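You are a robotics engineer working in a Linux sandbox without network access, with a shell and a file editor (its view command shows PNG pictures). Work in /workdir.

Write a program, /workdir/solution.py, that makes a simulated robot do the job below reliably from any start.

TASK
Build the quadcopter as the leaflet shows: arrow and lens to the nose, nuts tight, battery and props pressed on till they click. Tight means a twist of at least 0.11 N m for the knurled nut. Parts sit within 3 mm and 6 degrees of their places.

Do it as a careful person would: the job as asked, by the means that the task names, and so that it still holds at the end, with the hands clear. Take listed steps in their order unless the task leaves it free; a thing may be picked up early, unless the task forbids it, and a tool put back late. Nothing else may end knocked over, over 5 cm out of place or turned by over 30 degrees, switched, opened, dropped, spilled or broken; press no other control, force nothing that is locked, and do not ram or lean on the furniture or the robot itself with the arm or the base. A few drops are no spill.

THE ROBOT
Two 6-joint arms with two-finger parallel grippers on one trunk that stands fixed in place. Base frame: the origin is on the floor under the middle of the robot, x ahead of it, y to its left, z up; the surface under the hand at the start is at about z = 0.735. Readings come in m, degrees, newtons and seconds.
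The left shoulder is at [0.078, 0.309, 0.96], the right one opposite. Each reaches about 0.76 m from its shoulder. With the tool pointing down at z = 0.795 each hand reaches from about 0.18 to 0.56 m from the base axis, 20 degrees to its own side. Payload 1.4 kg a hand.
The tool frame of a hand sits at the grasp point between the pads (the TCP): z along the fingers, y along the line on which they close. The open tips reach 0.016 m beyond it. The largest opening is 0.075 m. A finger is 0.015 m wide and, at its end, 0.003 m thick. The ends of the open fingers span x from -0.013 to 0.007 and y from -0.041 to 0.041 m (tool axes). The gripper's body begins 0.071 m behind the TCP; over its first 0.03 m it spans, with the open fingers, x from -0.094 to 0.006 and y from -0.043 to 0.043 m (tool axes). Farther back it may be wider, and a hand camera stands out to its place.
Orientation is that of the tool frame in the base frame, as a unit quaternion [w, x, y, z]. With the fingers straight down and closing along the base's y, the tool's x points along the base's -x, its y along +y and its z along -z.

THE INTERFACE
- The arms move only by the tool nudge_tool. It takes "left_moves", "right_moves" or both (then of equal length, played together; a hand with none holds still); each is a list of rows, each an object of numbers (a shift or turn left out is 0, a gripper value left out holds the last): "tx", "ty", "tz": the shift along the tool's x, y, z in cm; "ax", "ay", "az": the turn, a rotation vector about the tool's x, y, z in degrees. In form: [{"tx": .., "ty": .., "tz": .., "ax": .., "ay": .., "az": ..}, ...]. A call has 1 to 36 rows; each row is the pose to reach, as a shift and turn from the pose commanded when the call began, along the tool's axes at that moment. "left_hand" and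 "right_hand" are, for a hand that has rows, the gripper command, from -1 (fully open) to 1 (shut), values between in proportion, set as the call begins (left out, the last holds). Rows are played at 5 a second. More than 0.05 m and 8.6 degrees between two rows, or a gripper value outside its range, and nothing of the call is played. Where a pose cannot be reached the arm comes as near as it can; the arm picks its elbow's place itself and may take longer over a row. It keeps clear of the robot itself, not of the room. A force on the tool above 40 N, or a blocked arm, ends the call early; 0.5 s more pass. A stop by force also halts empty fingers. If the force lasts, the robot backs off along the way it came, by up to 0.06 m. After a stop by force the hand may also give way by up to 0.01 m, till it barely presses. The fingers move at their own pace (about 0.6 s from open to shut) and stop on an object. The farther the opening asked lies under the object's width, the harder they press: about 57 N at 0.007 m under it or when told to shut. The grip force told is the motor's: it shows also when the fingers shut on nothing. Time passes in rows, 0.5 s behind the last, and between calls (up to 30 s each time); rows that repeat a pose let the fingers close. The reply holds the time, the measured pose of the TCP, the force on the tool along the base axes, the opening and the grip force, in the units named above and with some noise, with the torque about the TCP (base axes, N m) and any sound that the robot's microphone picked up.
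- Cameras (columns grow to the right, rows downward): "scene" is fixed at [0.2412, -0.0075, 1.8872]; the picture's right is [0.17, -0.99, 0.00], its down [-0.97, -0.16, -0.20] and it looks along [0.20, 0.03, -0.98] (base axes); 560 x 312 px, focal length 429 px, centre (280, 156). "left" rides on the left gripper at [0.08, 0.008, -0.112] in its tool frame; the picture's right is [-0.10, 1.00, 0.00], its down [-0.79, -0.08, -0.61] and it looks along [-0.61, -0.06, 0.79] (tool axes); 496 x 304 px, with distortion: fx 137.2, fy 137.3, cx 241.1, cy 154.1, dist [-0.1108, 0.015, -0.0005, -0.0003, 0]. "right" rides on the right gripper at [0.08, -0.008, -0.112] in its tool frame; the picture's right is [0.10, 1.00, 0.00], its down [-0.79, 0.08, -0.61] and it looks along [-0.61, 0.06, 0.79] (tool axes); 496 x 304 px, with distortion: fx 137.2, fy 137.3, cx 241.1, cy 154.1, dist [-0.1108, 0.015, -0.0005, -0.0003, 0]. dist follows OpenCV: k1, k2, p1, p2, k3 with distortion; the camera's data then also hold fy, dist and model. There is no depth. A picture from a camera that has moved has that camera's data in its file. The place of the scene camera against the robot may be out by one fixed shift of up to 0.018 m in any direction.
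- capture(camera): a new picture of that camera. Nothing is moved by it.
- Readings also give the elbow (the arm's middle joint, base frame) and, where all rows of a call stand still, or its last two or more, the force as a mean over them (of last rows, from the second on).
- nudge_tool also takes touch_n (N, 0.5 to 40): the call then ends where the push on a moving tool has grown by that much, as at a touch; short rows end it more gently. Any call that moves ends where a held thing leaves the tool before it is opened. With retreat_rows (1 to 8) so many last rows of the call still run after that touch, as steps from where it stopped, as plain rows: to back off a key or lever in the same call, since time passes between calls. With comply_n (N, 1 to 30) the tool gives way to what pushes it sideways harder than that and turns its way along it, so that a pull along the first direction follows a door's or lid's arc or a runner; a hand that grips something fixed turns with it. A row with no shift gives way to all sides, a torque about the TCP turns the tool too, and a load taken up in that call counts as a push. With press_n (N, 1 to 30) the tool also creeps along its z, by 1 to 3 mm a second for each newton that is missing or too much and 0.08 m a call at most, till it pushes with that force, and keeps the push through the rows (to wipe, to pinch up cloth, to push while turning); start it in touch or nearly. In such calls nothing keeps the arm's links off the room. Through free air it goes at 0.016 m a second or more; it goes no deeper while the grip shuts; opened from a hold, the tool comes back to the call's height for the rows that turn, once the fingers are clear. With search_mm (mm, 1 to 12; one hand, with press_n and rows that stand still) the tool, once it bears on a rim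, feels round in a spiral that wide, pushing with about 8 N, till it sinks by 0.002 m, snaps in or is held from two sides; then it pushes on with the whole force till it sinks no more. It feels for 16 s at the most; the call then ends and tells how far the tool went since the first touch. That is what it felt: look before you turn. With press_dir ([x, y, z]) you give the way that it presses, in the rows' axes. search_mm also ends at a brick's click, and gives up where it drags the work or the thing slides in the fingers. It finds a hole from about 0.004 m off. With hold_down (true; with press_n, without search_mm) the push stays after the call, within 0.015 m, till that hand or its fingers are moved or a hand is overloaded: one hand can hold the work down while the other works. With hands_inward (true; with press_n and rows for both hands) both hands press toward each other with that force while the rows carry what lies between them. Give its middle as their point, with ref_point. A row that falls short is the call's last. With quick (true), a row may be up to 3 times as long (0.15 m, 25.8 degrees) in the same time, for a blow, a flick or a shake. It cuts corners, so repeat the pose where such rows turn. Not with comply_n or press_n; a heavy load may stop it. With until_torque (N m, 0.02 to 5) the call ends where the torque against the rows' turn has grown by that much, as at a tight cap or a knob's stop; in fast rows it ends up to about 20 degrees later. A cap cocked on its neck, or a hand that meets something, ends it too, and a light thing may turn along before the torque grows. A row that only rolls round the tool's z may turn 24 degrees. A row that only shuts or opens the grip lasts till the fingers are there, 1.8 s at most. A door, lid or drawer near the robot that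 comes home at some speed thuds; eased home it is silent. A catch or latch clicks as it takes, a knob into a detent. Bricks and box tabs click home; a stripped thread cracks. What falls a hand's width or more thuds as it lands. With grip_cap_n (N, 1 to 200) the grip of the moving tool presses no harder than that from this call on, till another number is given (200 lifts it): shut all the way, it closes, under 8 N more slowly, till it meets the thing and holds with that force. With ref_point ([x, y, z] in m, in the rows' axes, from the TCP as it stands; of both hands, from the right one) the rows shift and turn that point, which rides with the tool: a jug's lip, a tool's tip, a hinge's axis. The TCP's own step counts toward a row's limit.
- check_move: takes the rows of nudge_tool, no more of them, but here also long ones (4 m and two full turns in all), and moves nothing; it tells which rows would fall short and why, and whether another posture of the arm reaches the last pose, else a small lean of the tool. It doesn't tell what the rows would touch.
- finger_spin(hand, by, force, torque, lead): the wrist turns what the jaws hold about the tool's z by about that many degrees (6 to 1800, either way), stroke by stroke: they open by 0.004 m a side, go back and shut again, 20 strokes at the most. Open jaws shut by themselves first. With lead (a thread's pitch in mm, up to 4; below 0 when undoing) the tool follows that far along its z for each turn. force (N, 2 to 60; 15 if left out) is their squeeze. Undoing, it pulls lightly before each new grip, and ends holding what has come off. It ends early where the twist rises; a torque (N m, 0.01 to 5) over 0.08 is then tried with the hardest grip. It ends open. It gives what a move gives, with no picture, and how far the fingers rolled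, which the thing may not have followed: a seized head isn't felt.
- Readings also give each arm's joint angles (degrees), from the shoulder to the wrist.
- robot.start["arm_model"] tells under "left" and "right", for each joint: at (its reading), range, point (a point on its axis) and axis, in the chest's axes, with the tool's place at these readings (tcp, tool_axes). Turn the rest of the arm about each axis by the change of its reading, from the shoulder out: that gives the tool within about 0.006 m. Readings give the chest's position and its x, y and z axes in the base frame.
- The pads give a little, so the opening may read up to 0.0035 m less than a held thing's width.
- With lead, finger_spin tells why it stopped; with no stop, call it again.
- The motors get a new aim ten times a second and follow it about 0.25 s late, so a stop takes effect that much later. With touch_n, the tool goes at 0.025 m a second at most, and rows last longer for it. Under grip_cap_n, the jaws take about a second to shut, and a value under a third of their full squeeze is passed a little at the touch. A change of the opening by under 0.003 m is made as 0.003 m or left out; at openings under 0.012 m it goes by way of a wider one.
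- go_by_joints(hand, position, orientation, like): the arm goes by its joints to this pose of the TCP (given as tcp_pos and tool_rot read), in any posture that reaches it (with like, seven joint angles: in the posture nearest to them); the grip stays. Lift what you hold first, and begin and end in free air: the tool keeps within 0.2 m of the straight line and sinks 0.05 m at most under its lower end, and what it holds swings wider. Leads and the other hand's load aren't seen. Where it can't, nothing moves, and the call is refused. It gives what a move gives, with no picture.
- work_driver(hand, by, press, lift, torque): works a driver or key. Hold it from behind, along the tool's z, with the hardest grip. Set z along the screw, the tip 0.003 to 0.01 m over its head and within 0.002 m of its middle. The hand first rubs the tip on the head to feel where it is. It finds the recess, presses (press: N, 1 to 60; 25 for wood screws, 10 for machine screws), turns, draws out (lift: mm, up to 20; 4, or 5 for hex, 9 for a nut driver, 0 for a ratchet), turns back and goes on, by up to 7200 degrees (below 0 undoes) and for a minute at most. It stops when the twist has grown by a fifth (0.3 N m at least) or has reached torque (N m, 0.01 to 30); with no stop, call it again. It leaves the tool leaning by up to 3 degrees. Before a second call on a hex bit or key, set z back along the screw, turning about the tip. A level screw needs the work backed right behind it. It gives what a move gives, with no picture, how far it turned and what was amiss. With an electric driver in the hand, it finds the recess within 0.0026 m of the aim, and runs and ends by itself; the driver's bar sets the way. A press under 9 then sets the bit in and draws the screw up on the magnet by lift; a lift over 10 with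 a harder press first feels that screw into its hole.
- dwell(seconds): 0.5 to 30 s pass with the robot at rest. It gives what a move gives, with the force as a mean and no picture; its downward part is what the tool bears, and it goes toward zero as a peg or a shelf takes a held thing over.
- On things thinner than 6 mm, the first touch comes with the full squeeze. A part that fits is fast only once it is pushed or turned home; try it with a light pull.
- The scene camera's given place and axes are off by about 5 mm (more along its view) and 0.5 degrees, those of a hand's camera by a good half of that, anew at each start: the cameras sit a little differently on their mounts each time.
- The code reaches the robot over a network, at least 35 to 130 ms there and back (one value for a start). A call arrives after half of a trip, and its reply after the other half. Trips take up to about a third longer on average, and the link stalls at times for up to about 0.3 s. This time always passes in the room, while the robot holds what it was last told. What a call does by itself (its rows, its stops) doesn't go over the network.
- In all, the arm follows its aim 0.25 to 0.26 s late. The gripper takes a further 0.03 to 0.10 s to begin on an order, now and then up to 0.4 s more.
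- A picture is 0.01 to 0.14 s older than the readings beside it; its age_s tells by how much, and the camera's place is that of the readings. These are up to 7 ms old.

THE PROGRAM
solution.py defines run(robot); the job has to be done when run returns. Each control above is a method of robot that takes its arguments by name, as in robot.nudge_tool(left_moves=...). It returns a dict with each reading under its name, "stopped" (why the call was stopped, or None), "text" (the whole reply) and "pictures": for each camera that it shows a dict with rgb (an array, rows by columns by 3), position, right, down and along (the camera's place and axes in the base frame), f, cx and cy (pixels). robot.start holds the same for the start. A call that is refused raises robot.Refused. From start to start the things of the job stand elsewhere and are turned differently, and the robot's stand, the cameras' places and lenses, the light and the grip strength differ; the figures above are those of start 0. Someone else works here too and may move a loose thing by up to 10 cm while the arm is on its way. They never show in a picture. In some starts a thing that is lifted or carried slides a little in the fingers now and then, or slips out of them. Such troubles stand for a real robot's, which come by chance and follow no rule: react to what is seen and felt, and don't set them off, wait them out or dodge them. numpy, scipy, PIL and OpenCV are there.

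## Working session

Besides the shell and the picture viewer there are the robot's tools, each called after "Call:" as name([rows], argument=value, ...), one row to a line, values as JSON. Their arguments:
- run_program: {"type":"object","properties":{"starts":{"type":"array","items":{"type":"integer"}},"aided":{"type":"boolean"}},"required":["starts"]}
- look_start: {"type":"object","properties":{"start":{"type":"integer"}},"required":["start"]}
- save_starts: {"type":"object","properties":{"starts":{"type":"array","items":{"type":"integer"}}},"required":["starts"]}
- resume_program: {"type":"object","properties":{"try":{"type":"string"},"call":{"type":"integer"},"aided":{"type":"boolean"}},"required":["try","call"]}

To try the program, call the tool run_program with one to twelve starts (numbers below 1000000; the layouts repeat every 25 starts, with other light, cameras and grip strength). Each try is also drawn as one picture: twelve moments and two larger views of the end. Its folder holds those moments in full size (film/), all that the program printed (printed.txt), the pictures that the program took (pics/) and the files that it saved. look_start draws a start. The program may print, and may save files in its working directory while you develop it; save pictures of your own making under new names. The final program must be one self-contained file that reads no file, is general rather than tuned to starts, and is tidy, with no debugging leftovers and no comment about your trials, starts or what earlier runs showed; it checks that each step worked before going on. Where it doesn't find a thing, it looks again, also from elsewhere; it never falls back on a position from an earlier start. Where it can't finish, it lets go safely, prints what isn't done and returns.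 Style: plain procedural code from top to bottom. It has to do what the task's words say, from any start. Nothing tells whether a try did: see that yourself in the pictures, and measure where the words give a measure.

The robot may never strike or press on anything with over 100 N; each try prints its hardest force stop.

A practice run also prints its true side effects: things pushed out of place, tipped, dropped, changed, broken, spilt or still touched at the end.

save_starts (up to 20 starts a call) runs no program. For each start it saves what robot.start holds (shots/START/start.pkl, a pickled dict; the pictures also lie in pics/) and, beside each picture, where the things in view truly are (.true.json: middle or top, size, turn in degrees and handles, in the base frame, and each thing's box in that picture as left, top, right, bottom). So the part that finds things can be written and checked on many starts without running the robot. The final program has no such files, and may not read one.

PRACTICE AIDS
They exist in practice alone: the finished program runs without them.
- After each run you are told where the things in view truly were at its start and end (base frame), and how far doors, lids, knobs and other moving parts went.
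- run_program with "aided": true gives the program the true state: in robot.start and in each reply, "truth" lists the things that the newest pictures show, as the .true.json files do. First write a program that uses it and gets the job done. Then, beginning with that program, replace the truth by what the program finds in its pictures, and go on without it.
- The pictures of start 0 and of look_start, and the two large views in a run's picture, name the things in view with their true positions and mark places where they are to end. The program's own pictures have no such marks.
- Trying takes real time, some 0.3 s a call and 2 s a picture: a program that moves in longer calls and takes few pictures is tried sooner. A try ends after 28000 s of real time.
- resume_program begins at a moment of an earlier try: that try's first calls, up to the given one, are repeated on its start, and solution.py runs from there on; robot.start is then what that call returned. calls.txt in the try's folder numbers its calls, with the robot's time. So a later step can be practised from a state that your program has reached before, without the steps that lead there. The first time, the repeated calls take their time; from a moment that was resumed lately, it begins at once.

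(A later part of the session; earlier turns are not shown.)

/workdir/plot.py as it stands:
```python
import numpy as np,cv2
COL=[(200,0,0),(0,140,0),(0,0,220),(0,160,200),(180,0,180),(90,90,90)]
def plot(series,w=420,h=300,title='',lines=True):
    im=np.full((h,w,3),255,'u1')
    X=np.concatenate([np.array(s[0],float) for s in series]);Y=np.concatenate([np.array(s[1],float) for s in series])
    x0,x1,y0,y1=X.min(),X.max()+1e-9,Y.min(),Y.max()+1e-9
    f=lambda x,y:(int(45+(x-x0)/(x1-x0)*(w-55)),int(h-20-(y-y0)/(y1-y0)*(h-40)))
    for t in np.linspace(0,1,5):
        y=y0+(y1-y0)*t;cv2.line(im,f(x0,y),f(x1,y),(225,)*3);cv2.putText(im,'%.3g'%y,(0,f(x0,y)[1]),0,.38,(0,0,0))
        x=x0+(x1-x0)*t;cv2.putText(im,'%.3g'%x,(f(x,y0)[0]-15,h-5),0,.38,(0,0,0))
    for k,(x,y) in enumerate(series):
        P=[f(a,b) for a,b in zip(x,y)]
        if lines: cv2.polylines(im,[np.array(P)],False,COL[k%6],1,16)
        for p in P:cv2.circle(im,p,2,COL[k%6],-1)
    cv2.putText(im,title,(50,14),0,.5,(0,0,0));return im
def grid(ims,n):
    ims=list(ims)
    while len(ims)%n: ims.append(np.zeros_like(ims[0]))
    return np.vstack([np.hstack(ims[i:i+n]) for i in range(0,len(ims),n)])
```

```bash
cd /workdir && cat src/a_math.py src/b_solid.py src/d_cam.py
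```

```text
import cv2
import numpy as np
from scipy.spatial.transform import Rotation

# ---------------------------------------------------------------- poses

MM = 0.001
UP = np.array([0.0, 0.0, 1.0])


def unit(v):
    v = np.asarray(v, float)
    return v / (np.linalg.norm(v, axis=-1, keepdims=True) + 1e-12)


def turn(axis, degrees):
    """Rotation matrices about a coordinate axis (0, 1 or 2)."""
    a = np.radians(np.asarray(degrees, float))
    R = np.zeros(a.shape + (3, 3))
    i, j = (axis + 1) % 3, (axis + 2) % 3
    R[..., axis, axis] = 1
    R[..., i, i] = R[..., j, j] = np.cos(a)
    R[..., j, i] = np.sin(a)
    R[..., i, j] = -np.sin(a)
    return R


def pose(p=(0, 0, 0), R=np.eye(3)):
    p, R = np.asarray(p, float), np.asarray(R, float)
    T = np.zeros(np.broadcast_shapes(p.shape[:-1], R.shape[:-2]) + (4, 4))
    T[..., :3, :3], T[..., :3, 3], T[..., 3, 3] = R, p, 1
    return T


def inverse(T):
    R = np.swapaxes(T[..., :3, :3], -1, -2)
    return pose(-(R @ T[..., :3, 3:])[..., 0], R)


def carry(T, points):
    """Points (n, 3) moved by one pose or by a stack of poses."""
    return points @ np.swapaxes(T[..., :3, :3], -1, -2) + T[..., None, :3, 3]


def shifted(T, step):
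    return pose(T[..., :3, 3] + step, T[..., :3, :3])


def nudged(T, twist):
    """T shifted and turned about its own origin, both in the outer axes."""
    return pose(T[:3, 3] + twist[:3], Rotation.from_rotvec(twist[3:]).as_matrix() @ T[:3, :3])


def twist_between(A, B):
    return np.r_[B[:3, 3] - A[:3, 3], Rotation.from_matrix(B[:3, :3] @ A[:3, :3].T).as_rotvec()]


def gap_between(A, B):
    """Distance in mm and angle in degrees."""
    twist = twist_between(A, B)
    return np.linalg.norm(twist[:3]) / MM, np.degrees(np.linalg.norm(twist[3:]))


def heading(v):
    return np.degrees(np.arctan2(v[..., 1], v[..., 0]))


def lean(T):
    return np.degrees(np.arccos(np.clip(T[..., 2, 2], -1, 1)))


# ---------------------------------------------------------------- shapes made of convex solids

COLOURS = {
    'mat': (1, 1, 1), 'wood': (1.15, .9, .6), 'dark': (.33, .33, .33), 'grey': (.55, .55, .55),
    'silver': (.95, .95, .95), 'white': (1.15, 1.15, 1.15), 'purple': (.55, .3, .8), 'red': (1, .2, .18),
    'blue': (.2, .45, .95), 'yellow': (1, .75, .15), 'brass': (.85, .63, .2), 'teal': (.13, .6, .6),
    'green': (.2, .55, .17), 'orange': (1.2, .6, .25), 'cork': (1.15, .8, .5), 'hand': (.3, .3, .3),
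    'none': (1, 1, 1)}
COLOUR_ID = {name: i for i, name in enumerate(COLOURS)}
PALETTE = np.array(list(COLOURS.values()), float)


def loft(colour, low, z0, high, z1, at=np.eye(4)):
    """A convex solid between two outlines (mm, anticlockwise)."""
    low, high = np.array(low, float), np.array(high, float)
    points = np.r_[np.c_[low, np.full(len(low), z0)], np.c_[high, np.full(len(high), z1)]]
    return colour, carry(at, points) * MM


def slab(colour, outline, z0, z1, at=np.eye(4)):
    return loft(colour, outline, z0, outline, z1, at)


def oblong(x0, x1, y0, y1):
    return [(x0, y0), (x1, y0), (x1, y1), (x0, y1)]


def mirrored(half):
    """An outline from its half at positive y, given with x rising."""
    return [(x, -y) for x, y in half] + [(x, y) for x, y in half[::-1]]


def ring(x, y, r, n=16):
    a = np.arange(n) * 2 * np.pi / n
    r = r / np.cos(np.pi / n) ** (2 / 3)
    return np.c_[x + r * np.cos(a), y + r * np.sin(a)]


def rod(colour, x, y, r, z0, z1, top=None, at=np.eye(4)):
    n = 16 if r > 3 else 8
    return loft(colour, ring(x, y, r, n), z0, ring(x, y, top or r, n), z1, at)


def make_shape(solids):
    """Corner points, face planes and edges of a list of solids."""
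    planes = np.zeros((len(solids), 18, 4))
    planes[..., 3] = -1
    edges, count = [], 0
    for s, (_, v) in enumerate(solids):
        n = len(v) // 2
        for f, face in enumerate([[i, (i + 1) % n, n + (i + 1) % n, n + i] for i in range(n)]
                                 + [list(range(n)), list(range(n, 2 * n))]):
            centre = v[face].mean(0)
            normal = unit(np.cross(v[face] - centre, np.roll(v[face], -1, 0) - centre).sum(0) * 1e6)
            normal *= np.sign(normal @ (centre - v.mean(0)))
            planes[s, f] = np.r_[normal, -normal @ centre]
        for i in range(n):
            j = (i + 1) % n
            edges += [(count + a, count + b, s, f, g) for a, b, f, g in
                      ((i, j, i, n), (n + i, n + j, i, n + 1), (j, n + j, i, j))]
        count += 2 * n
    points = np.concatenate([v for _, v in solids])
    centres = np.array([v.mean(0) for _, v in solids])
    middle = (points.min(0) + points.max(0)) / 2
    return {'points': points, 'planes': planes, 'edges': np.array(edges), 'centres': centres,
            'radii': np.array([np.linalg.norm(v - v.mean(0), axis=1).max() for _, v in solids]),
            'colour': np.array([COLOUR_ID[c] for c, _ in solids]),
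            'middle': middle, 'radius': np.linalg.norm(points - middle, axis=1).max()}


def cast(scene, origin, rays):
    """For unit rays: distance to the first solid met, its thing's number in the scene, its number and colour."""
    depth = np.full(len(rays), 9.0)
    thing, solid = np.full(len(rays), -1), np.full(len(rays), -1)
    colour = np.full(len(rays), COLOUR_ID['none'])
    for k, (shape, T) in enumerate(scene):
        o, d = (origin - T[:3, 3]) @ T[:3, :3], rays @ T[:3, :3]
        to = shape['middle'] - o
        near = np.nonzero(to @ to - np.maximum(d @ to, 0) ** 2 < shape['radius'] ** 2)[0]
        to = shape['centres'] - o
        i, s = np.nonzero((to * to).sum(1) - np.maximum(d[near] @ to.T, 0) ** 2 < shape['radii'] ** 2)
        if not len(i):
            continue
        i, planes = near[i], shape['planes']
        height = (planes[..., :3] @ o + planes[..., 3])[s]
        slope = np.einsum('nfk,nk->nf', planes[s, :, :3], d[i]) + 1e-12
        t = -height / slope
        enter, leave = np.where(slope < 0, t, 0).max(1), np.where(slope > 0, t, 9).min(1)
        hit = np.nonzero((enter < leave) & (enter > 0) & (enter < depth[i]))[0]
        hit = hit[np.argsort(-enter[hit])]
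        i, s = i[hit], s[hit]
        depth[i], thing[i], solid[i], colour[i] = enter[hit], k, s, shape['colour'][s]
    return depth, thing, solid, colour


# ---------------------------------------------------------------- pictures

def make_view(picture):
    axes = np.array([picture['right'], picture['down'], picture['along']], float).T
    return {'T': pose(picture['position'], Rotation.from_matrix(axes).as_matrix()),
            'f': np.array([picture['f'], picture.get('fy', picture['f'])]),
            'c': np.array([picture['cx'], picture['cy']]),
            'dist': np.array(picture.get('dist', [0] * 5), float),
            'image': np.asarray(picture['rgb'], np.float32) / 180}


def project(view, points):
    """Pixel places of points; those behind the camera land far outside."""
    X = (points - view['T'][:3, 3]) @ view['T'][:3, :3]
    z = np.maximum(X[..., 2], 0.2 * np.hypot(X[..., 0], X[..., 1]) + 1e-9)
    x, y = X[..., 0] / z, X[..., 1] / z
    k1, k2, p1, p2, k3 = view['dist']
    r = x * x + y * y
    g = 1 + r * (k1 + r * (k2 + r * k3))
    return np.stack([x * g + 2 * p1 * x * y + p2 * (r + 2 * x * x),
                     y * g + p1 * (r + 2 * y * y) + 2 * p2 * x * y], -1) * view['f'] + view['c']


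def rays_through(view, pixels):
    K = np.array([[view['f'][0], 0, view['c'][0]], [0, view['f'][1], view['c'][1]], [0, 0, 1]])
    flat = cv2.undistortPointsIter(np.asarray(pixels, float).reshape(-1, 1, 2), K, view['dist'], None, None,
                                   (cv2.TERM_CRITERIA_COUNT, 25, 0))[:, 0]
    return unit(np.c_[flat, np.ones(len(flat))]) @ view['T'][:3, :3].T


def in_picture(view, pixels, border=2):
    rows, columns = view['image'].shape[:2]
    return ((pixels >= border) & (pixels <= np.array([columns, rows]) - 1 - border)).all(-1)


def sample(image, pixels):
    """Values of an image at pixel places of shape (n, m, 2)."""
    pixels = pixels.astype(np.float32)
    return cv2.remap(image, pixels[..., 0], pixels[..., 1], cv2.INTER_LINEAR, borderMode=cv2.BORDER_REPLICATE)


def pixel_slopes(view, points, normals):
    """How far the pictured points move along the normals for each metre along x, y and z."""
    steps = project(view, points[:, None] + np.r_[np.zeros((1, 3)), np.eye(3) * 1e-5])
    return np.einsum('nkp,np->nk', steps[:, 1:] - steps[:, :1], normals) / 1e-5


def outline_samples(view, scene, wanted):
    """Points on the visible outlines of the wanted things, with the colours on both sides."""
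    eye, found = view['T'][:3, 3], []
    for k in wanted:
        shape, T = scene[k]
        a, b, s, f, g = shape['edges'].T
        o = (eye - T[:3, 3]) @ T[:3, :3]
        facing = shape['planes'][..., :3] @ o + shape['planes'][..., 3] > 0
        edge = np.nonzero(facing[s, f] != facing[s, g])[0]
        A, B = shape['points'][a[edge]], shape['points'][b[edge]]
        length = np.linalg.norm(B - A, axis=1)
        closest = A + (B - A) * np.clip(((o - A) * (B - A)).sum(1) / (length ** 2 + 1e-12), 0, 1)[:, None]
        count = np.ceil(length / np.linalg.norm(closest - o, axis=1) * view['f'][0] / 2).clip(1, 250).astype(int)
        i = np.repeat(np.arange(len(edge)), count)
        t = (np.arange(len(i)) - np.repeat(np.cumsum(count) - count, count) + 0.5) / count[i]
        local, step = A[i] + (B - A)[i] * t[:, None], (B - A)[i] / count[i, None]
        found.append(np.c_[np.full(len(i), k), s[edge][i], edge[i], t, local, carry(T, local), step @ T[:3, :3].T])
    found = np.concatenate(found)
    found = found[in_picture(view, project(view, found[:, 7:10]), 3)]
    if not len(found):
        return None
    thing, solid, world = found[:, 0].astype(int), found[:, 1].astype(int), found[:, 7:10]
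    pixel = project(view, world)
    along = (project(view, world + found[:, 10:] * 0.01) - pixel) * 100
    normal = unit(along)[:, ::-1] * [-1, 1]
    rays = rays_through(view, np.r_[pixel + 0.15 * normal, pixel - 0.15 * normal])
    depth, met, met_solid, colour = (v.reshape(2, -1) for v in cast(scene, eye, rays))
    own = (met == thing) & (met_solid == solid)
    inner, n = own[1].astype(int), np.arange(len(thing))
    normal *= (2 * inner - 1)[:, None]
    inside, outside = colour[inner, n], colour[1 - inner, n]
    keep = (own[0] != own[1]) & (inside != outside)
    for c in ('hand', 'none'):
        keep &= (outside != COLOUR_ID[c]) & (inside != COLOUR_ID[c])
    samples = {'thing': thing, 'solid': solid, 'edge': found[:, 2].astype(int), 't': found[:, 3],
               'local': found[:, 4:7], 'world': world, 'pixel': pixel, 'normal': normal, 'inside': inside,
               'outside': outside, 'weight': np.minimum(np.linalg.norm(along, axis=1) / 2, 1)}
    return {key: value[keep] for key, value in samples.items()} if keep.any() else None


def find_edges(view, samples, reach):
    """The three best edges across each outline sample: their offsets in pixels and their merits."""
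    offsets = np.arange(-reach - 2, reach + 2.1, 0.5)
    normal = samples['normal']
    line = samples['pixel'][:, None] + normal[:, None] * offsets[:, None]
    side = normal[:, None, ::-1] * [-0.8, 0.8]
    profile = sum(sample(view['image'], line + k * side) for k in (-1, 0, 1)) / 3
    a, b = PALETTE[samples['inside']], PALETTE[samples['outside']]
    contrast = b - a
    contrast -= 0.6 * contrast.mean(1, keepdims=True)
    unsure = np.isin(samples['inside'], COLOUR_ID['silver']) | np.isin(samples['outside'], COLOUR_ID['silver'])
    unsure &= np.ptp(contrast, axis=1) < 0.05
    level = np.einsum('nmk,nk->nm', profile, unit(contrast))
    slope = (level[:, 4:] - level[:, :-4]) / 2 + level[:, 3:-1] - level[:, 1:-3]
    slope[unsure] = abs(slope[unsure])
    before, middle, after = slope[:, 1:-3], slope[:, 2:-2], slope[:, 3:-1]
    fine = np.clip((before - after) / np.minimum(before - 2 * middle + after, -1e-6), -1, 1) / 4
    merit = middle ** 2 / (middle ** 2 + 0.2 ** 2) * ((middle >= before) & (middle > after) & (middle > 0.05))
    merit *= in_picture(view, line[:, 4:-4], 2)
    best = np.argsort(-merit, axis=1)[:, :3]
    return np.take_along_axis(offsets[4:-4] + fine, best, 1), np.take_along_axis(merit, best, 1)
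```

```bash
cd /workdir && cat dims.py dim.json dev.py base.py ex2.py
```

```text
DIM=dict(pt=3,pw=37,r1x=44,r1y=18,r2x=68,r2y=11,f1x=45,f1y=19,f2x=73,f2y=15,f3x=78,f3y=10,tabh=3,tab0=37.5,tab1=47.5,tabl=15,tabe=12,tabr0=68.5,tabr1=78,tabf0=78.5,tabf1=88,
 st=29.7,str=2.3,sth=51,po=15.25,por=1.5,poh=31,crx=62,cro=14.5,cri=10.8,crh=9,anx=60,anl=6,anw=7,anh=10,ana=30,anm=36,anc=48,ancr=5,ck=95.5,ckr=13.5,ckh=3,fx=20,mx=195,my=450,
 fo1x=-20,fo2x=60,foy=200,fow=20,foh=6,
 aw=8,at=5,a0=29,a00=26,aw0=5,a1=71,a2=85,aw2=14.3,am=93,amr=14,amz0=7,amz=22,ash=31,asr=2.5,
 cw=23,ce=5.6,cx=35.5,ct=3,chr=2.7,cir=1.9,ccr=3.7,
 bw=22,bz0=3,bz1=4.7,gr=3.4,gh=8,bc=11,bch=6.8,rw=20.5,rcx0=4,rcx1=14,rcw=5.5,rch=6.3,ar0=-16,ar1=-7,ar2=1,arw=7.5,ars=3,
 nw=10,nh=23,nc=1.5,nlr=6,nlz=15,nl=21,
 dz0=26,dz1=29,dlr=4.3,dw=22,d1=17,d2=23,dy=36,d3=36,d4=40,dy4=19,d5=71,dy5=13,d6=43,dy6=14,dcl=15,dc0=16.5,dc1=19.5,dch=38,ds0=37,ds1=40,dsw=11,dsh=33,
 tl=36,tw=16,th=28,tc=3,ur=8.4,uh=12,uc=1,
 hr=6.8,hh=14,ht=20,blz=4.5,blx=35,bll=28.5,blw=7.5,blp=20)
DIM.update(Fz=16,Fa0=1,Fa1=5,Fa2=0.3,Fa3=2.5,Fb0=-7,Fb1=6,Fb2=0.1,Fb3=5,Fc0=-22,Fc1=6,Fc2=.1,Fc3=11,Fd0=-38,Fd1=6,Fd2=.1,Fd3=17.5)
def solids(d):
    g=type('D',(),d);S={}
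    quarters=[pose(R=turn(2,a)) for a in (0,90,180,270)]
    S['mat']=[slab('mat',oblong(-g.mx-g.fx,g.mx-g.fx,-g.my,g.my),-1,0),slab('wood',oblong(-g.mx-g.fx,g.mx-g.fx,-g.my,g.my),-12,-1)]
    S['mat']+=[rod('cork',g.ck,g.ck,g.ckr,0,g.ckh,at=Q) for Q in quarters]
    S['mat']+=[slab('dark',oblong(x-g.fx-g.fow,x-g.fx+g.fow,g.foy-g.fow,g.foy+g.fow),0,g.foh) for x in (g.fo1x,g.fo2x)]
    S['table']=[slab('wood',oblong(-260,400,-600,600),-30,-12)]
    mast=pose((g.anx,0,g.anh),turn(1,g.ana))
    S['frame']=[slab('dark',mirrored([(-g.f1x,g.f1y),(-g.pw,g.pw),(g.pw,g.pw),(g.r1x,g.r1y)]),0,g.pt),
      slab('dark',mirrored([(g.r1x-.01,g.r1y),(g.r2x,g.r2y)]),0,g.pt),
      slab('dark',mirrored([(-g.f3x,g.f3y),(-g.f2x,g.f2y),(-g.f1x+.01,g.f1y)]),0,g.pt),
      slab('grey',oblong(-g.tabl,g.tabl,g.tab0,g.tab1),0,g.tabh),slab('grey',oblong(-g.tabl,g.tabl,-g.tab1,-g.tab0),0,g.tabh),
      slab('grey',oblong(g.tabr0,g.tabr1,-g.tabe,g.tabe),0,g.tabh),slab('grey',oblong(-g.tabf1,-g.tabf0,-g.tabe,g.tabe),0,g.tabh),
      slab('purple',oblong(g.anx-g.anl,g.anx+g.anl,-g.anw,g.anw),g.pt,g.anh),rod('dark',0,0,1.5,0,g.anm,at=mast),rod('red',0,0,g.ancr,g.anm,g.anc,at=mast)]
    for Q in quarters:
        S['frame']+=[slab('purple',oblong(g.cri,g.cro,-g.cro,g.cro),g.pt,g.crh,pose((-g.crx,0,0))@Q),rod('silver',g.st,g.st,g.str,g.pt,g.sth,at=Q),rod('silver',g.po,g.po,g.por,g.pt,g.poh,at=Q)]
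    S['arm']=[slab('dark',mirrored([(-g.a0,g.aw0),(-g.a00,g.aw),(g.a1,g.aw)]),0,g.at),slab('dark',mirrored([(g.a1-.01,g.aw),(g.a2,g.aw2),(g.am,g.aw2)]),0,g.at),
      rod('dark',g.am,0,g.aw2,0,g.amz0),rod('purple',g.am,0,g.amr,g.amz0,g.amz),rod('silver',g.am,0,g.asr,g.amz,g.ash)]
    S['clamp']=[slab('silver',oblong(-g.cw,g.cw,-g.cw,g.cw),0,g.ct),rod('dark',0,0,g.ccr,g.ct,g.ct+.05)]
    for Q in quarters:
        e=g.ce*2**.5
        S['clamp']+=[slab('silver',[(g.cw-e,g.cw-.01),(g.cw-.01,g.cw-e),(g.cx,g.cx-e),(g.cx,g.cx),(g.cx-e,g.cx)],0,g.ct,Q),rod('dark',g.st,g.st,g.chr,g.ct,g.ct+.05,at=Q),rod('dark',g.po,g.po,g.cir,g.ct,g.ct+.05,at=Q)]
    grommets=[rod('white',g.po,g.po,g.gr,z0,z1,at=Q) for Q in quarters for z0,z1 in ((0,g.bz0),(g.bz1,g.gh))]
    S['blue']=[slab('blue',oblong(-g.bw,g.bw,-g.bw,g.bw),g.bz0,g.bz1),slab('dark',oblong(-g.bc,g.bc,-g.bc,g.bc),g.bz1,g.bch)]+grommets
    S['red']=[slab('red',oblong(-g.rw,g.rw,-g.rw,g.rw),g.bz0,g.bz1),slab('dark',oblong(g.rcx0,g.rcx1,-g.rcw,g.rcw),g.bz1,g.rch),
      slab('white',mirrored([(g.ar0,.05),(g.ar1,g.arw)]),g.bz1,g.bz1+.1),slab('white',oblong(g.ar1-.01,g.ar2,-g.ars,g.ars),g.bz1,g.bz1+.1)]+grommets
    def bevel(col,x,y,h,c):
        o=mirrored([(-x,y-c),(-x+c,y),(x-c,y),(x,y-c)]);i=mirrored([(-x+c,y-c-.01),(-x+c+.01,y-c),(x-c-.01,y-c),(x-c,y-c-.01)])
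        return [loft(col,i,0,o,c),slab(col,o,c,h-c),loft(col,o,h-c,i,h)]
    S['camera']=bevel('yellow',g.nw,g.nw,g.nh,g.nc)+[rod('dark',0,0,g.nlr,g.nw,g.nl,at=pose((0,0,g.nlz),turn(1,-90)))]
    S['battery']=bevel('teal',g.tl,g.tw,g.th,g.tc)
    S['nut']=[rod('brass',0,0,g.ur,0,g.uh-g.uc),rod('brass',0,0,g.ur,g.uh-g.uc,g.uh,g.ur-g.uc),rod('dark',0,0,2.6,g.uh,g.uh+.05)]
    S['deck']=[slab('dark',oblong(-g.d1-.01,g.d1+.01,-g.dw,g.dw),g.dz0,g.dz1),slab('dark',mirrored([(-g.d4,g.dy4),(-g.d3,g.dy),(-g.d2,g.dy),(-g.d1,g.dw)]),g.dz0,g.dz1),
      slab('dark',mirrored([(g.d1,g.dw),(g.d2,g.dy),(g.d3,g.dy),(g.d6,g.dy6)]),g.dz0,g.dz1),slab('dark',mirrored([(-g.d5,g.dy5),(-g.d4+.01,g.dy4)]),g.dz0,g.dz1)]
    S['deck']+=[rod('purple',g.st,g.st,g.dlr,0,g.dz0,at=Q) for Q in quarters]
    for Q in quarters[::2]:
        S['deck']+=[slab('purple',oblong(-g.dcl,g.dcl,g.dc0,g.dc1),g.dz1,g.dch,Q),slab('purple',oblong(g.ds0,g.ds1,-g.dsw,g.dsw),g.dz1,g.dsh,Q)]
    for col,sg in (('green',-1),('orange',1)):
        S[col]=[rod('dark',0,0,g.hr,0,g.hh),rod('dark',0,0,g.hr,g.hh,g.hh+(g.ht-g.hh)*.6,g.hr*.82),rod('dark',0,0,g.hr*.82,g.hh+(g.ht-g.hh)*.6,g.ht,g.hr*.3)]
        S[col]+=[slab(col,ring(0,0,1)*[g.bll,g.blw],-.6,.6,Q@pose((g.blx,0,g.blz),turn(0,sg*g.blp))) for Q in quarters[::2]]
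    secs=[(g.Fz,'a'),(0,'b'),(-20,'c'),(-40,'d')]
    for o in (74.9,55.9,37.9,19):
        def sec(k,s): return oblong(d['F%s0'%k],d['F%s1'%k],*sorted((s*(o/2+d['F%s2'%k]),s*(o/2+d['F%s3'%k]))))
        S['f%d'%o]=[loft('dark',sec(k1,s),z1-.01,sec(k0,s),z0) for s in (1,-1) for (z0,k0),(z1,k1) in zip(secs,secs[1:])]+[slab('hand',oblong(-90,12,-70,70),-75,-40)]
    S['back']=[slab('mat',oblong(-900,300,-900,900),100,101)]
    return S
{"pt": 3, "pw": 37, "r1x": 44, "r1y": 18, "r2x": 67, "r2y": 11.693986557448167, "f1x": 44, "f1y": 20, "f2x": 70, "f2y": 17, "f3x": 77, "f3y": 11, "tabh": 4.565053600621433, "tab0": 37.6, "tab1": 47.35969263051072, "tabl": 15, "tabe": 12, "tabr0": 67.5, "tabr1": 76.7, "tabf0": 77.5, "tabf1": 86.7, "st": 29, "str": 2.4, "sth": 49.5, "po": 15.25, "por": 1.5, "poh": 30.48099917944863, "crx": 59, "cro": 12.748940746794487, "cri": 10.7, "crh": 9.338911257423417, "anx": 58.36360654871415, "anl": 5.42815516127161, "anw": 6.674034119968218, "anh": 10.372543375389135, "ana": 28.004186238395487, "anm": 31.736856373239473, "anc": 48.153415962527916, "ancr": 5.588052696672769, "ck": 95, "ckr": 12.5, "ckh": 3, "fx": 20, "mx": 193.3, "my": 448, "fo1x": -25, "fo2x": 60, "foy": 200, "fow": 20, "foh": 5.505606230876196, "aw": 8.017437900310066, "at": 5, "a0": 28.6, "a00": 25, "aw0": 5, "a1": 71.58843990463468, "a2": 86.67864756332439, "aw2": 14, "am": 93.35, "amr": 13.8, "amz0": 9.599121275633156, "amz": 23.339791090760787, "ash": 31, "asr": 2.5, "cw": 23, "ce": 6.685956526235087, "cx": 35.5, "ct": 3, "chr": 2.535985275093089, "cir": 1.8285098052444901, "ccr": 3.770733617960415, "bw": 22, "bz0": 2.645446417384317, "bz1": 4.449527953881962, "gr": 3.5404523284217477, "gh": 8, "bc": 10.681089238263072, "bch": 7.18436643045021, "rw": 20.5, "rcx0": 5.471194561801161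, "rcx1": 14.296549527556948, "rcw": 5.409628484984692, "rch": 6.014254933242011, "ar0": -12.42548803707371, "ar1": -2.0371386373828195, "ar2": 2.9421972227917337, "arw": 8.269847001941244, "ars": 3.1332918446264864, "nw": 10, "nh": 23, "nc": 1.5, "nlr": 5.831059495602894, "nlz": 14.936609675189747, "nl": 21, "dz0": 26, "dz1": 29, "dlr": 5, "dw": 21.967363805479067, "d1": 16, "d2": 23, "dy": 36, "d3": 36, "d4": 40, "dy4": 18.978537934973836, "d5": 70, "dy5": 13, "d6": 44, "dy6": 16, "dcl": 13.876874660734458, "dc0": 16.8, "dc1": 19, "dch": 38, "ds0": 37, "ds1": 39.3, "dsw": 9.5956291955865, "dsh": 33.82064603316403, "tl": 36, "tw": 16, "th": 28, "tc": 3, "ur": 8.23813354482379, "uh": 12, "uc": 1, "hr": 7.235462909117946, "hh": 12.225020006568148, "ht": 20, "blz": 4.877150161548188, "blx": 31.900441179032743, "bll": 31.349827217748086, "blw": 6.7606760077821395, "blp": 17.74440396357317, "Fz": 16, "Fa0": -4.511541161634155, "Fa1": 5.765276796312921, "Fa2": 0.5672627083599895, "Fa3": 3.2069024559198227, "Fb0": -13.462877300875105, "Fb1": 7.392130326781486, "Fb2": -0.587943970100009, "Fb3": 4.418167437926734, "Fc0": -24.054217789633455, "Fc1": 10.56179049746822, "Fc2": -1.081601640797188, "Fc3": 5.990258979874959, "Fd0": -38.0, "Fd1": 8.023208071028613, "Fd2": 0.1, "Fd3": 17.51226007178252}import pickle,json,time,sys,os
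for f in ['a_math','b_solid','d_cam']: exec(open('/workdir/src/%s.py'%f).read())
exec(open('/workdir/dims.py').read())
if os.path.exists('/workdir/dim.json'): DIM.update(json.load(open('/workdir/dim.json')))
from plot import grid,plot
np.set_printoptions(precision=3,suppress=True,linewidth=200)
def show(fn,im): cv2.imwrite(fn,np.ascontiguousarray(im[:,:,::-1]))
def zoom(view,P,size,n=480,pts=(),g=.6):
    P=np.array(P,float);C=view['T'][:3,3];a=unit(P-C);r=unit(np.cross(a,[1e-3,0,1]));d=np.cross(a,r);s=size/n
    u,v=np.meshgrid(np.arange(n)-n/2,np.arange(n)-n/2)
    uv=project(view,P+u[...,None]*r*s+v[...,None]*d*s).astype('f4')
    im=(255*np.clip(cv2.remap(view['image'],uv[...,0],uv[...,1],cv2.INTER_CUBIC)*180/255,0,1)**g).astype('u1')
    for px,col in pts:
        if not len(px): continue
        R=rays_through(view,px);R=R[R@a>.1];X=R*(np.linalg.norm(P-C)/(R@a))[:,None]
        for x,y in zip(X@r/s+n/2,X@d/s+n/2):
            if 0<x<n and 0<y<n: cv2.circle(im,(int(x*8),int(y*8)),8,col,-1,16,3)
    return im
import numpy as np, cv2, pickle, json
from scipy.spatial.transform import Rotation as Ro
np.set_printoptions(precision=4,suppress=True,linewidth=200)
DOWN=np.diag([-1.,1,-1])
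def rot(q): return Ro.from_quat([q[1],q[2],q[3],q[0]]).as_matrix()
def Rz(d): return Ro.from_euler('z',d,degrees=True).as_matrix()
def Ry(d): return Ro.from_euler('y',d,degrees=True).as_matrix()
def Rx(d): return Ro.from_euler('x',d,degrees=True).as_matrix()
SIDE={'left':1,'right':-1}
LO=np.array([-148,-88,2,-88,2,-118.]);HI=np.array([173,118,175,88,178,118.])
def fk(h,q):
    s=SIDE[h]
    R=Rz(-s*q[0]);p=np.array([0.06,0.3*s,0.96])+R@[0.02,0,0]
    R=R@Ry(q[1]);p=p+R@[0,0,0.264]
    R=R@Ry(q[2]-90);p=p+R@[0.245,0,0.06]
    R=R@Ry(q[3]-90);p=p+R@[0,0,-0.074]
    R=R@Rx(s*(q[4]-90))@Rz(s*q[5]);p=p+R@[-0.044,0,-0.1663]
    return p,R@DOWN
def ik(h,p,R):
    s=SIDE[h]
    W=np.array(p)-0.044*R[:,0]-0.1663*R[:,2]-[0.06,0.3*s,0.96]
    a=np.degrees(np.arctan2(W[1],W[0]));W=Rz(-a)@W
    pitch,side,roll=Ro.from_matrix(Rz(-a)@R@DOWN).as_euler('YXZ',degrees=True)
    x,z=W[0]-0.02+0.074*np.sin(np.radians(pitch)),W[2]+0.074*np.cos(np.radians(pitch))
    l2=np.hypot(.245,.06);d=np.hypot(x,z)
    c=(d*d-.264**2-l2**2)/(2*.264*l2)
    e=np.arccos(np.clip(c,-1,1))
    q2=np.degrees(np.arctan2(x,z)-np.arctan2(l2*np.sin(e),.264+l2*np.cos(e)))
    q3=np.degrees(e+np.arctan2(.06,.245))
    q=np.array([-s*a,q2,q3,pitch-q2-q3+180,90+s*side,s*roll])
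    return q,min((q-LO).min(),(HI-q).min()),.264+l2-d
def camR(c): return np.array([c['right'],c['down'],c['along']]).T
def rays(c,uv):
    uv=np.array(uv,float).reshape(-1,2)
    K=np.array([[c['f'],0,c['cx']],[0,c.get('fy',c['f']),c['cy']],[0,0,1]])
    n=cv2.undistortPointsIter(uv[:,None],K,np.array(c.get('dist',[0,0,0,0,0]),float),None,None,(3,50,1e-9))[:,0]
    return np.c_[n,np.ones(len(n))]@camR(c).T
def onz(c,uv,z):
    d=rays(c,uv);p=np.array(c['position']);return p+d*((z-p[2])/d[:,2])[:,None]
def load(fn):
    c=json.load(open(fn.replace('.png','.json')));c['rgb']=cv2.imread(fn)[:,:,::-1].copy();return c
def proj(c,P):
    X=(np.array(P,float)-c['position'])@camR(c);z=np.maximum(X[...,2],1e-6);x=X[...,0]/z;y=X[...,1]/z
    k1,k2,p1,p2,_=c.get('dist',[0]*5);r=x*x+y*y;g=1+k1*r+k2*r*r
    return np.stack([c['f']*(x*g+2*p1*x*y+p2*(r+2*x*x))+c['cx'],c.get('fy',c['f'])*(y*g+p1*(r+2*y*y)+2*p2*x*y)+c['cy']],-1)
def rectify(c,o,du,dv,w,h):
    u,v=np.meshgrid(np.arange(w),np.arange(h))
    uv=proj(c,np.array(o)+u[...,None]*du+v[...,None]*dv).astype('f4')
    return cv2.remap(c['rgb'],uv[...,0],uv[...,1],cv2.INTER_CUBIC)
def show(fn,im): cv2.imwrite(fn,np.ascontiguousarray(im[:,:,::-1]))
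def lookat(c,P,size,n=600,up=(0,0,1)):
    P=np.array(P,float);a=P-c['position'];a/=np.linalg.norm(a);r=np.cross(a,up);r/=np.linalg.norm(r);d=np.cross(a,r)
    s=size/n;return rectify(c,P-r*size/2-d*size/2,r*s,d*s,n,n)
def gam(im,g=0.6): return (255*(im/255.)**g).astype('u1')
cmd={};LOG=[]
JI=[0,1,3,4,5,6]
CAMT={}
def init(robot):
    s=robot.start
    for h in SIDE:
        p,R=np.array(s[h+'_tcp_pos']),rot(s[h+'_tool_rot']);c=s['pictures'][h]
        CAMT[h]=(R.T@(c['position']-p),R.T@camR(c),c)
        cmd[h]=ik(h,p,R)[0]
def rows_for(h,qs):
    p0,R0=fk(h,cmd[h]);out=[]
    for q in qs:
        p,R=fk(h,q)
        out.append(dict(zip(('tx','ty','tz','ax','ay','az'),map(float,np.r_[R0.T@(p-p0)*100,Ro.from_matrix(R0.T@R).as_rotvec(degrees=True)]))))
    return out
def meas(r,h): return ik(h,r[h+'_tcp_pos'],rot(r[h+'_tool_rot']))[0]
def log(r,h,tag=''):
    LOG.append(dict(h=h,tag=tag,cmd=cmd[h].copy(),r={k:v for k,v in r.items() if k not in('pictures',)}))
def jmove(robot,h,q,hold=1,speed=1,tag='',**kw):
    q=np.array(q,float);q0=cmd[h]
    pts=[fk(h,q0+(q-q0)*t) for t in np.linspace(0,1,7)]
    n=max(1,int(np.ceil(6*max(max(np.linalg.norm(b[0]-a[0])/0.04,np.degrees(Ro.from_matrix(a[1].T@b[1]).magnitude())/7) for a,b in zip(pts,pts[1:]))/speed)))
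    qs=[q0+(q-q0)*(i+1)/n for i in range(n)]+[q]*hold
    while qs:
        part,qs=qs[:18],qs[18:]
        r=robot.nudge_tool(**{h+'_moves':rows_for(h,part)},**kw);cmd[h]=part[-1]
        if r['stopped']: print('STOP',r['stopped']);cmd[h]=meas(r,h);break
    log(r,h,tag);return r
def line(robot,h,p,R=None,hold=1,step=0.03,tag='',**kw):
    p0,R0=fk(h,cmd[h]);R=R0 if R is None else R;p=np.array(p,float)
    w=Ro.from_matrix(R0.T@R).as_rotvec()
    n=int(max(1,np.ceil(np.linalg.norm(p-p0)/step),np.ceil(np.degrees(np.linalg.norm(w))/7)))
    qs=[ik(h,p0+(p-p0)*t,R0@Ro.from_rotvec(w*t).as_matrix())[0] for t in np.arange(1,n+1)/n];qs+=[qs[-1]]*hold
    r=robot.nudge_tool(**{h+'_moves':rows_for(h,qs)},**kw);cmd[h]=qs[-1]
    if r['stopped']: print('STOP',r['stopped']);cmd[h]=meas(r,h)
    log(r,h,tag);return r
def settle(robot,h,q,n=2):
    r=jmove(robot,h,q,speed=0.6)
    for i in range(n):
        e=q-meas(r,h)
        if abs(e).max()<0.4:break
        r=jmove(robot,h,cmd[h]+0.8*e)
    return r
def sync(robot,h,p,R):
    q=Ro.from_matrix(R).as_quat()
    r=robot.go_by_joints(hand=h,position=list(map(float,p)),orientation=[float(q[i]) for i in(3,0,1,2)])
    cmd[h]=ik(h,p,R)[0];log(r,h,'sync');return r
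def radial(h,p,tilt,roll=0,daz=0):
    az=np.degrees(np.arctan2(p[1]-0.3*SIDE[h],p[0]-0.06))+daz
    return Rz(az)@Ry(-tilt)@Rz(roll)@DOWN
HULL=np.array([[x,y,z] for y in(-.043,.043) for x,z in((.007,.016),(-.013,.016),(0.006,-.03),(-.05,-.03),(.006,-.071),(-.094,-.071),(-.094,-.1),(.006,-.1))]+[[.08+a,b,-.112+c] for a,c in((.02,0),(-.02,0),(0,.02),(0,-.02)) for b in(-.025,.025)]+[[-.044+.035*np.cos(a),.035*np.sin(a),z] for a in np.arange(6)*1.047 for z in(-.12,-.2)])
def view(h,P,dist,az,el,floor):
    P=np.array(P);C=P+dist*np.array([np.cos(np.radians(el))*np.cos(np.radians(az)),np.cos(np.radians(el))*np.sin(np.radians(az)),np.sin(np.radians(el))])
    t,Rc,c=CAMT[h];best=None
    for tilt in range(0,95,10):
      for daz in range(-80,81,20):
        for roll in range(-120,121,20):
            R=radial(h,P,tilt,roll,daz);p=C-R@t
            X=(R@Rc).T@(P-C);u,v=X[:2]/max(X[2],1e-6)
            if X[2]<0 or abs(u)>1.4 or v<-1.0 or v>max(-0.25,abs(u)-0.9): continue
            H=p+HULL@R.T
            if (H[:,2]<floor(H)).any():continue
            cost=u*u*0.5+(v+0.5)**2+0.001*tilt+0.001*abs(roll)
            if best and cost>best[0]:continue
            q,m,sl=ik(h,p,R)
            if m<5 or sl<0.004:continue
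            best=(cost,q)
def raised(h,q,dz):
    p,R=fk(h,q)
    for k in np.arange(0,0.2,0.01):
        d=np.array([p[0]-0.06,p[1]-0.3*SIDE[h],0]);d/=np.linalg.norm(d)
        q2,m,sl=ik(h,p+[0,0,dz]-k*d,R)
        if m>1 and sl>0.003:return q2
    return q-[0,15,0,0,0,0]
def visit(robot,h,q,tag):
    jmove(robot,h,raised(h,cmd[h],0.09),hold=0);jmove(robot,h,raised(h,q,0.09),hold=0)
    r=settle(robot,h,q);c=robot.capture(camera=h)['pictures'][h];LOG[-1]['pic']=c;LOG[-1]['tag']=tag
```

View /workdir/start0/pics/000_scene.png

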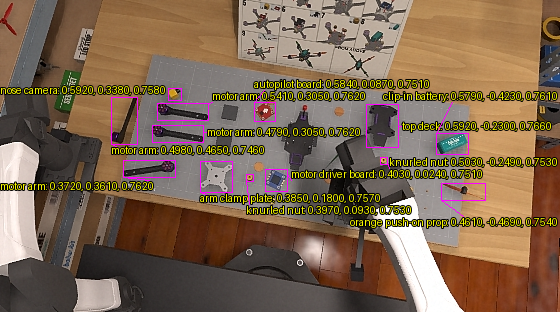

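```bash
cd /workdir && ls v runs runs/* shots/0 shots/0/pics | head -120; cat ba.py calib.py tr.py plot.py; python3 tr.py 0
```

```text
runs:
002_start1
004_start0
005_start7
006_start28
007_start28
008_start28

runs/002_start1:
pics

runs/004_start0:
calls.txt
film
film.png
pics
printed.txt
solution.py

runs/005_start7:
calls.txt
film
film.png
pics
printed.txt
solution.py

runs/006_start28:
calls.txt
film
film.png
log.pkl
pics
printed.txt
solution.py

runs/007_start28:
calls.txt
film
film.png
log.pkl
pics
printed.txt
solution.py

runs/008_start28:
calls.txt
film
film.png
log.pkl
pics
printed.txt
solution.py

shots/0:
pics
start.pkl

shots/0/pics:
000_left.json
000_left.png
000_left.true.json
000_right.json
000_right.png
000_right.true.json
000_scene.json
000_scene.png
000_scene.true.json

v:
a.png
b.png
g0.png
g1.png
g2.png
g3.png
g4.png
g5.png
g6.png
l004.png
l006.png
l008.png
l011.png
l013.png
l015.png
l018.png
l020.png
l022.png
l025.png
l027.png
l029.png
from dev import *
def shapes(d): return {k:make_shape(v) for k,v in solids(d).items()}
HAND=make_shape([slab('hand',oblong(-94,12,-50,50),-150,-60)]+[loft('hand',oblong(-50,10,*sorted((s*36,s*68))),-60,oblong(-3,4,*sorted((s*36,s*42))),19) for s in (1,-1)])
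def ba(views,things,free=(),rounds=((6,3),(4,1.5),(2,.7),(2,.5)),sig0=1.5,verbose=True):
    """things: name -> dict(kind,T,T0,sig(6)) ; views have T0,sig,tool(T cam->tool)"""
    names=list(things);d0=dict(DIM);nv=len(views);N=6*nv+6*len(names)+len(free)
    def TT(n): return things[things[n]['parent']]['T'] if 'parent' in things[n] else things[n]['T']
    for reach,sc in rounds:
        SH=shapes(DIM);base={k:v['points'] for k,v in SH.items()};dV={}
        for p in free:
            S2=solids({**DIM,p:DIM[p]+.01});dV[p]={k:(np.concatenate([v for _,v in S2[k]])-base[k])/.01 for k in S2}
        M=[]
        for v in views:
            scene=[(SH[things[n]['kind']],TT(n) if n in v.get('only',[n]) else pose([9,9,9])) for n in names]+([(HAND,v['T']@v['tool'])] if 'tool' in v else [])
            want=[i for i,n in enumerate(names) if n!='table' and n in v.get('only',[n]) and (n=='mat' or np.linalg.norm(TT(n)[:3,3]-v['T'][:3,3])<v.get('far',.3))]
            s=outline_samples(v,scene,want);s['off'],s['merit']=find_edges(v,s,reach);s['dP']=np.zeros((len(s['t']),3,len(free)))
            for k in want:
                m=s['thing']==k;kind=things[names[k]]['kind'];e=SH[kind]['edges'][s['edge'][m]];t=s['t'][m,None]
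                for j,p in enumerate(free): s['dP'][m,:,j]=dV[p][kind][e[:,0]]*(1-t)+dV[p][kind][e[:,1]]*t
            M.append(s);v['s']=s
        dd=np.zeros(len(free))
        for s_ in np.geomspace(reach/2,sc,6):
            H=np.zeros((N,N));b=np.zeros(N);Ts=np.array([TT(n) for n in names]);own=np.array([names.index(things[n].get('parent',n)) for n in names])
            for i,(v,s) in enumerate(zip(views,M)):
                T=Ts[s['thing']];X=np.einsum('nij,nj->ni',T[:,:3,:3],s['local']+s['dP']@dd)+T[:,:3,3]
                G=pixel_slopes(v,X,s['normal']);r=s['off']-((project(v,X)-s['pixel'])*s['normal']).sum(1)[:,None]
                w=s['merit']/(1+(r/s_)**2)**2;k=w.argmax(1);n=np.arange(len(k));r=r[n,k];w=w[n,k]*s['weight'];s['r']=r;s['w']=w;s['q']=s['pixel']+s['normal']*s['off'][n,k][:,None];s['X']=X
                J=np.zeros((len(r),N));J[:,6*i:6*i+6]=-np.c_[G,np.cross(X-v['T'][:3,3],G)]
                J[n[:,None],6*nv+6*own[s['thing']][:,None]+np.arange(6)]=np.c_[G,np.cross(X-T[:,:3,3],G)]
                if free: J[:,-len(free):]=np.einsum('ni,nij,njp->np',G,T[:,:3,:3],s['dP'])
                a=np.nonzero(abs(J).sum(0))[0];J=J[:,a];H[np.ix_(a,a)]+=J.T@(J*w[:,None])/.6**2;b[a]+=J.T@(w*r)/.6**2
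            for i,o in enumerate(views+[things[n] for n in names]):
                I=1/np.array(o['sig'])**2;a=np.arange(6*i,6*i+6);H[a,a]+=I;b[a]+=I*twist_between(o['T'],o['T0'])
            for j,p in enumerate(free):
                a=N-len(free)+j;H[a,a]+=1/sig0**2;b[a]+=(d0[p]-DIM[p]-dd[j])/sig0**2
            x=np.linalg.solve(H,b)
            for i,o in enumerate(views+[things[n] for n in names]): o['T']=nudged(o['T'],x[6*i:6*i+6])
            if free: dd+=x[-len(free):]
        for j,p in enumerate(free): DIM[p]+=dd[j]
        r=np.concatenate([s['r'] for s in M]);w=np.concatenate([s['w'] for s in M])
        if verbose: print('round',reach,len(r),w.sum().round(),np.sqrt((w*r*r).sum()/w.sum()).round(3))
    sd=np.sqrt(np.diag(np.linalg.inv(H)))
    if free: print(' '.join('%s=%.1f(%.1f)'%(p,DIM[p],s) for p,s in zip(free,sd[-len(free):])))
    return sd
def overlay(v,P,size,n=480):
    s=v['s'];return zoom(v,P,size,n,[(project(v,s['X']),(255,0,0)),(s['q'][s['w']>.1*s['weight']],(0,255,0))])
def thing(kind,p,yaw=0,R=None,sig=(2e-3,2e-3,1e-4,1e-3,1e-3,.05),off=(0,0,0)):
    R=turn(2,yaw) if R is None else R
    T=pose(np.array(p)-R@np.array(off)*MM,R);return dict(kind=kind,T=T,T0=T.copy(),sig=sig)
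from gridloc import *
from scipy.optimize import least_squares
JI=[0,1,3,4,5,6]
def chain(h,q):
    s=SIDE[h];P=[];A=[]
    R=np.eye(3);p=np.array([0.06,0.3*s,0.96]);P.append(p);A.append([0,0,-s])
    R=Rz(-s*q[0]);p=p+R@[0.02,0,0];P.append(p);A.append(R[:,1])
    R=R@Ry(q[1]);p=p+R@[0,0,0.264];P.append(p);A.append(R[:,1])
    R=R@Ry(q[2]-90);p=p+R@[0.245,0,0.06];P.append(p);A.append(R[:,1])
    R=R@Ry(q[3]-90);p=p+R@[0,0,-0.074];P.append(p);A.append(s*R[:,0])
    R=R@Rx(s*(q[4]-90));P.append(p);A.append(s*R[:,2])
    R=R@Rz(s*q[5]);t=p+R@[-0.044,0,-0.1663]
    return np.array(P),np.array(A,float),t,R@DOWN
def grav(h,q):
    P,A,t,R=chain(h,q)
    ms=[(1.47,(P[1]+P[2])/2,1),(.98,(P[2]+P[3])/2,2),(.47,(P[3]+P[4])/2,3),(.4,P[4]+R[:,2]*.02,4),(.6,t+R@[-.035,0,-.095],5)]
    return np.array([sum(np.cross(c-P[j],[0,0,-9.81*m])@A[j] for m,c,k in ms if k>=j) for j in range(6)])
def model(e,x):
    h=e['h'];c=e['pic'];q=e['qm']
    if 'g' not in e:
        e['g']=grav(h,q);p,R=fk(h,q);e['T']=(R.T@(c['position']-p),R.T@camR(c))
    p,R=fk(h,q+x[:6]+x[12:18]*e['g']+x[18:24]*np.tanh(e['g']/0.03));t,Rc=e['T']
    d=dict(c);d['position']=p+R@(t+x[6:9]*1e-3)+[*x[24:27]*1e-3];d['right'],d['down'],d['along']=(R@Ro.from_rotvec(x[9:12],degrees=True).as_matrix()@Rc).T
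    return d
def resid(e,x):
    P,N,Q,W=e['true']['meas'];return ((proj(model(e,x),P)-Q)*N).sum(1)*W/0.2
def fit(E,sig,x0=None):
    act=np.nonzero(sig)[0]
    def full(y): x=np.zeros(len(sig));x[act]=y;return x
    f=lambda y:np.r_[np.concatenate([resid(e,full(y)) for e in E]),y/sig[act]]
    y=np.zeros(len(act)) if x0 is None else x0[act]
    for fs in ((30,5,1.5) if x0 is None else (1.5,)):
        r=least_squares(f,y,loss='cauchy',f_scale=fs,max_nfev=25);y=r.x
    return full(y),r.cost,full(np.sqrt(np.diag(np.linalg.inv(r.jac.T@r.jac))))
import json,sys,glob
def truth(s):
    out={}
    for c in ['scene','left','right']:
        for t in json.load(open(f'shots/{s}/pics/000_{c}.true.json'))['things']:
            out[(t['name'],tuple(t['centre']))]=t
    return sorted(out.values(),key=lambda t:t['name'])
if __name__=='__main__':
  for s in sys.argv[1:]:
    print('start',s)
    for t in truth(s): print('  ',t['name'],t['centre'],t['size'],t['yaw'],t['tilt'],t['foot_top_z'],{k:v for k,v in t.items() if k not in('name','centre','size','yaw','tilt','foot_top_z','box')})
import numpy as np,cv2
COL=[(200,0,0),(0,140,0),(0,0,220),(0,160,200),(180,0,180),(90,90,90)]
def plot(series,w=420,h=300,title='',lines=True):
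    im=np.full((h,w,3),255,'u1')
    X=np.concatenate([np.array(s[0],float) for s in series]);Y=np.concatenate([np.array(s[1],float) for s in series])
    x0,x1,y0,y1=X.min(),X.max()+1e-9,Y.min(),Y.max()+1e-9
    f=lambda x,y:(int(45+(x-x0)/(x1-x0)*(w-55)),int(h-20-(y-y0)/(y1-y0)*(h-40)))
    for t in np.linspace(0,1,5):
        y=y0+(y1-y0)*t;cv2.line(im,f(x0,y),f(x1,y),(225,)*3);cv2.putText(im,'%.3g'%y,(0,f(x0,y)[1]),0,.38,(0,0,0))
        x=x0+(x1-x0)*t;cv2.putText(im,'%.3g'%x,(f(x,y0)[0]-15,h-5),0,.38,(0,0,0))
    for k,(x,y) in enumerate(series):
        P=[f(a,b) for a,b in zip(x,y)]
        if lines: cv2.polylines(im,[np.array(P)],False,COL[k%6],1,16)
        for p in P:cv2.circle(im,p,2,COL[k%6],-1)
    cv2.putText(im,title,(50,14),0,.5,(0,0,0));return im
def grid(ims,n):
    ims=list(ims)
    while len(ims)%n: ims.append(np.zeros_like(ims[0]))
    return np.vstack([np.hstack(ims[i:i+n]) for i in range(0,len(ims),n)])
start 0
   arm clamp plate [0.385, 0.18, 0.757] [0.072, 0.072, 0.003] -90.0 0 [0.756, 0.759] {}
   autopilot board [0.584, 0.087, 0.751] [0.041, 0.041, 0.008] 45.0 0 [0.747, 0.755] {}
   clip-in battery [0.579, -0.423, 0.761] [0.032, 0.072, 0.028] -148.0 0 [0.747, 0.775] {}
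   green push-on prop [0.504, -0.139, 0.754] [0.127, 0.015, 0.02] -34.0 90 [0.747, 0.762] {}
   green push-on prop [0.407, -0.209, 0.754] [0.127, 0.015, 0.02] -96.0 90 [0.747, 0.762] {}
   knurled nut [0.397, 0.093, 0.753] [0.017, 0.017, 0.012] 0.0 0 [0.747, 0.759] {}
   knurled nut [0.503, -0.249, 0.753] [0.017, 0.017, 0.012] -12.0 0 [0.747, 0.759] {}
   motor arm [0.498, 0.465, 0.746] [0.136, 0.029, 0.031] 176.0 91 [0.727, 0.765] {}
   motor arm [0.372, 0.361, 0.762] [0.136, 0.029, 0.031] -71.0 0 [0.747, 0.778] {}
   motor arm [0.479, 0.305, 0.762] [0.136, 0.029, 0.031] 90.0 0 [0.747, 0.778] {}
   motor arm [0.541, 0.305, 0.762] [0.136, 0.029, 0.031] 90.0 0 [0.747, 0.778] {}
   motor driver board [0.403, 0.024, 0.751] [0.044, 0.044, 0.008] 164.0 0 [0.747, 0.755] {}
   nose camera [0.592, 0.338, 0.758] [0.02, 0.031, 0.023] 41.0 0 [0.747, 0.77] {}
   orange push-on prop [0.325, -0.346, 0.754] [0.127, 0.015, 0.02] 71.0 90 [0.747, 0.762] {}
   orange push-on prop [0.461, -0.469, 0.754] [0.127, 0.015, 0.02] 78.0 90 [0.747, 0.762] {}
   top deck [0.592, -0.23, 0.766] [0.072, 0.114, 0.038] -90.0 0 [0.747, 0.785] {}
```

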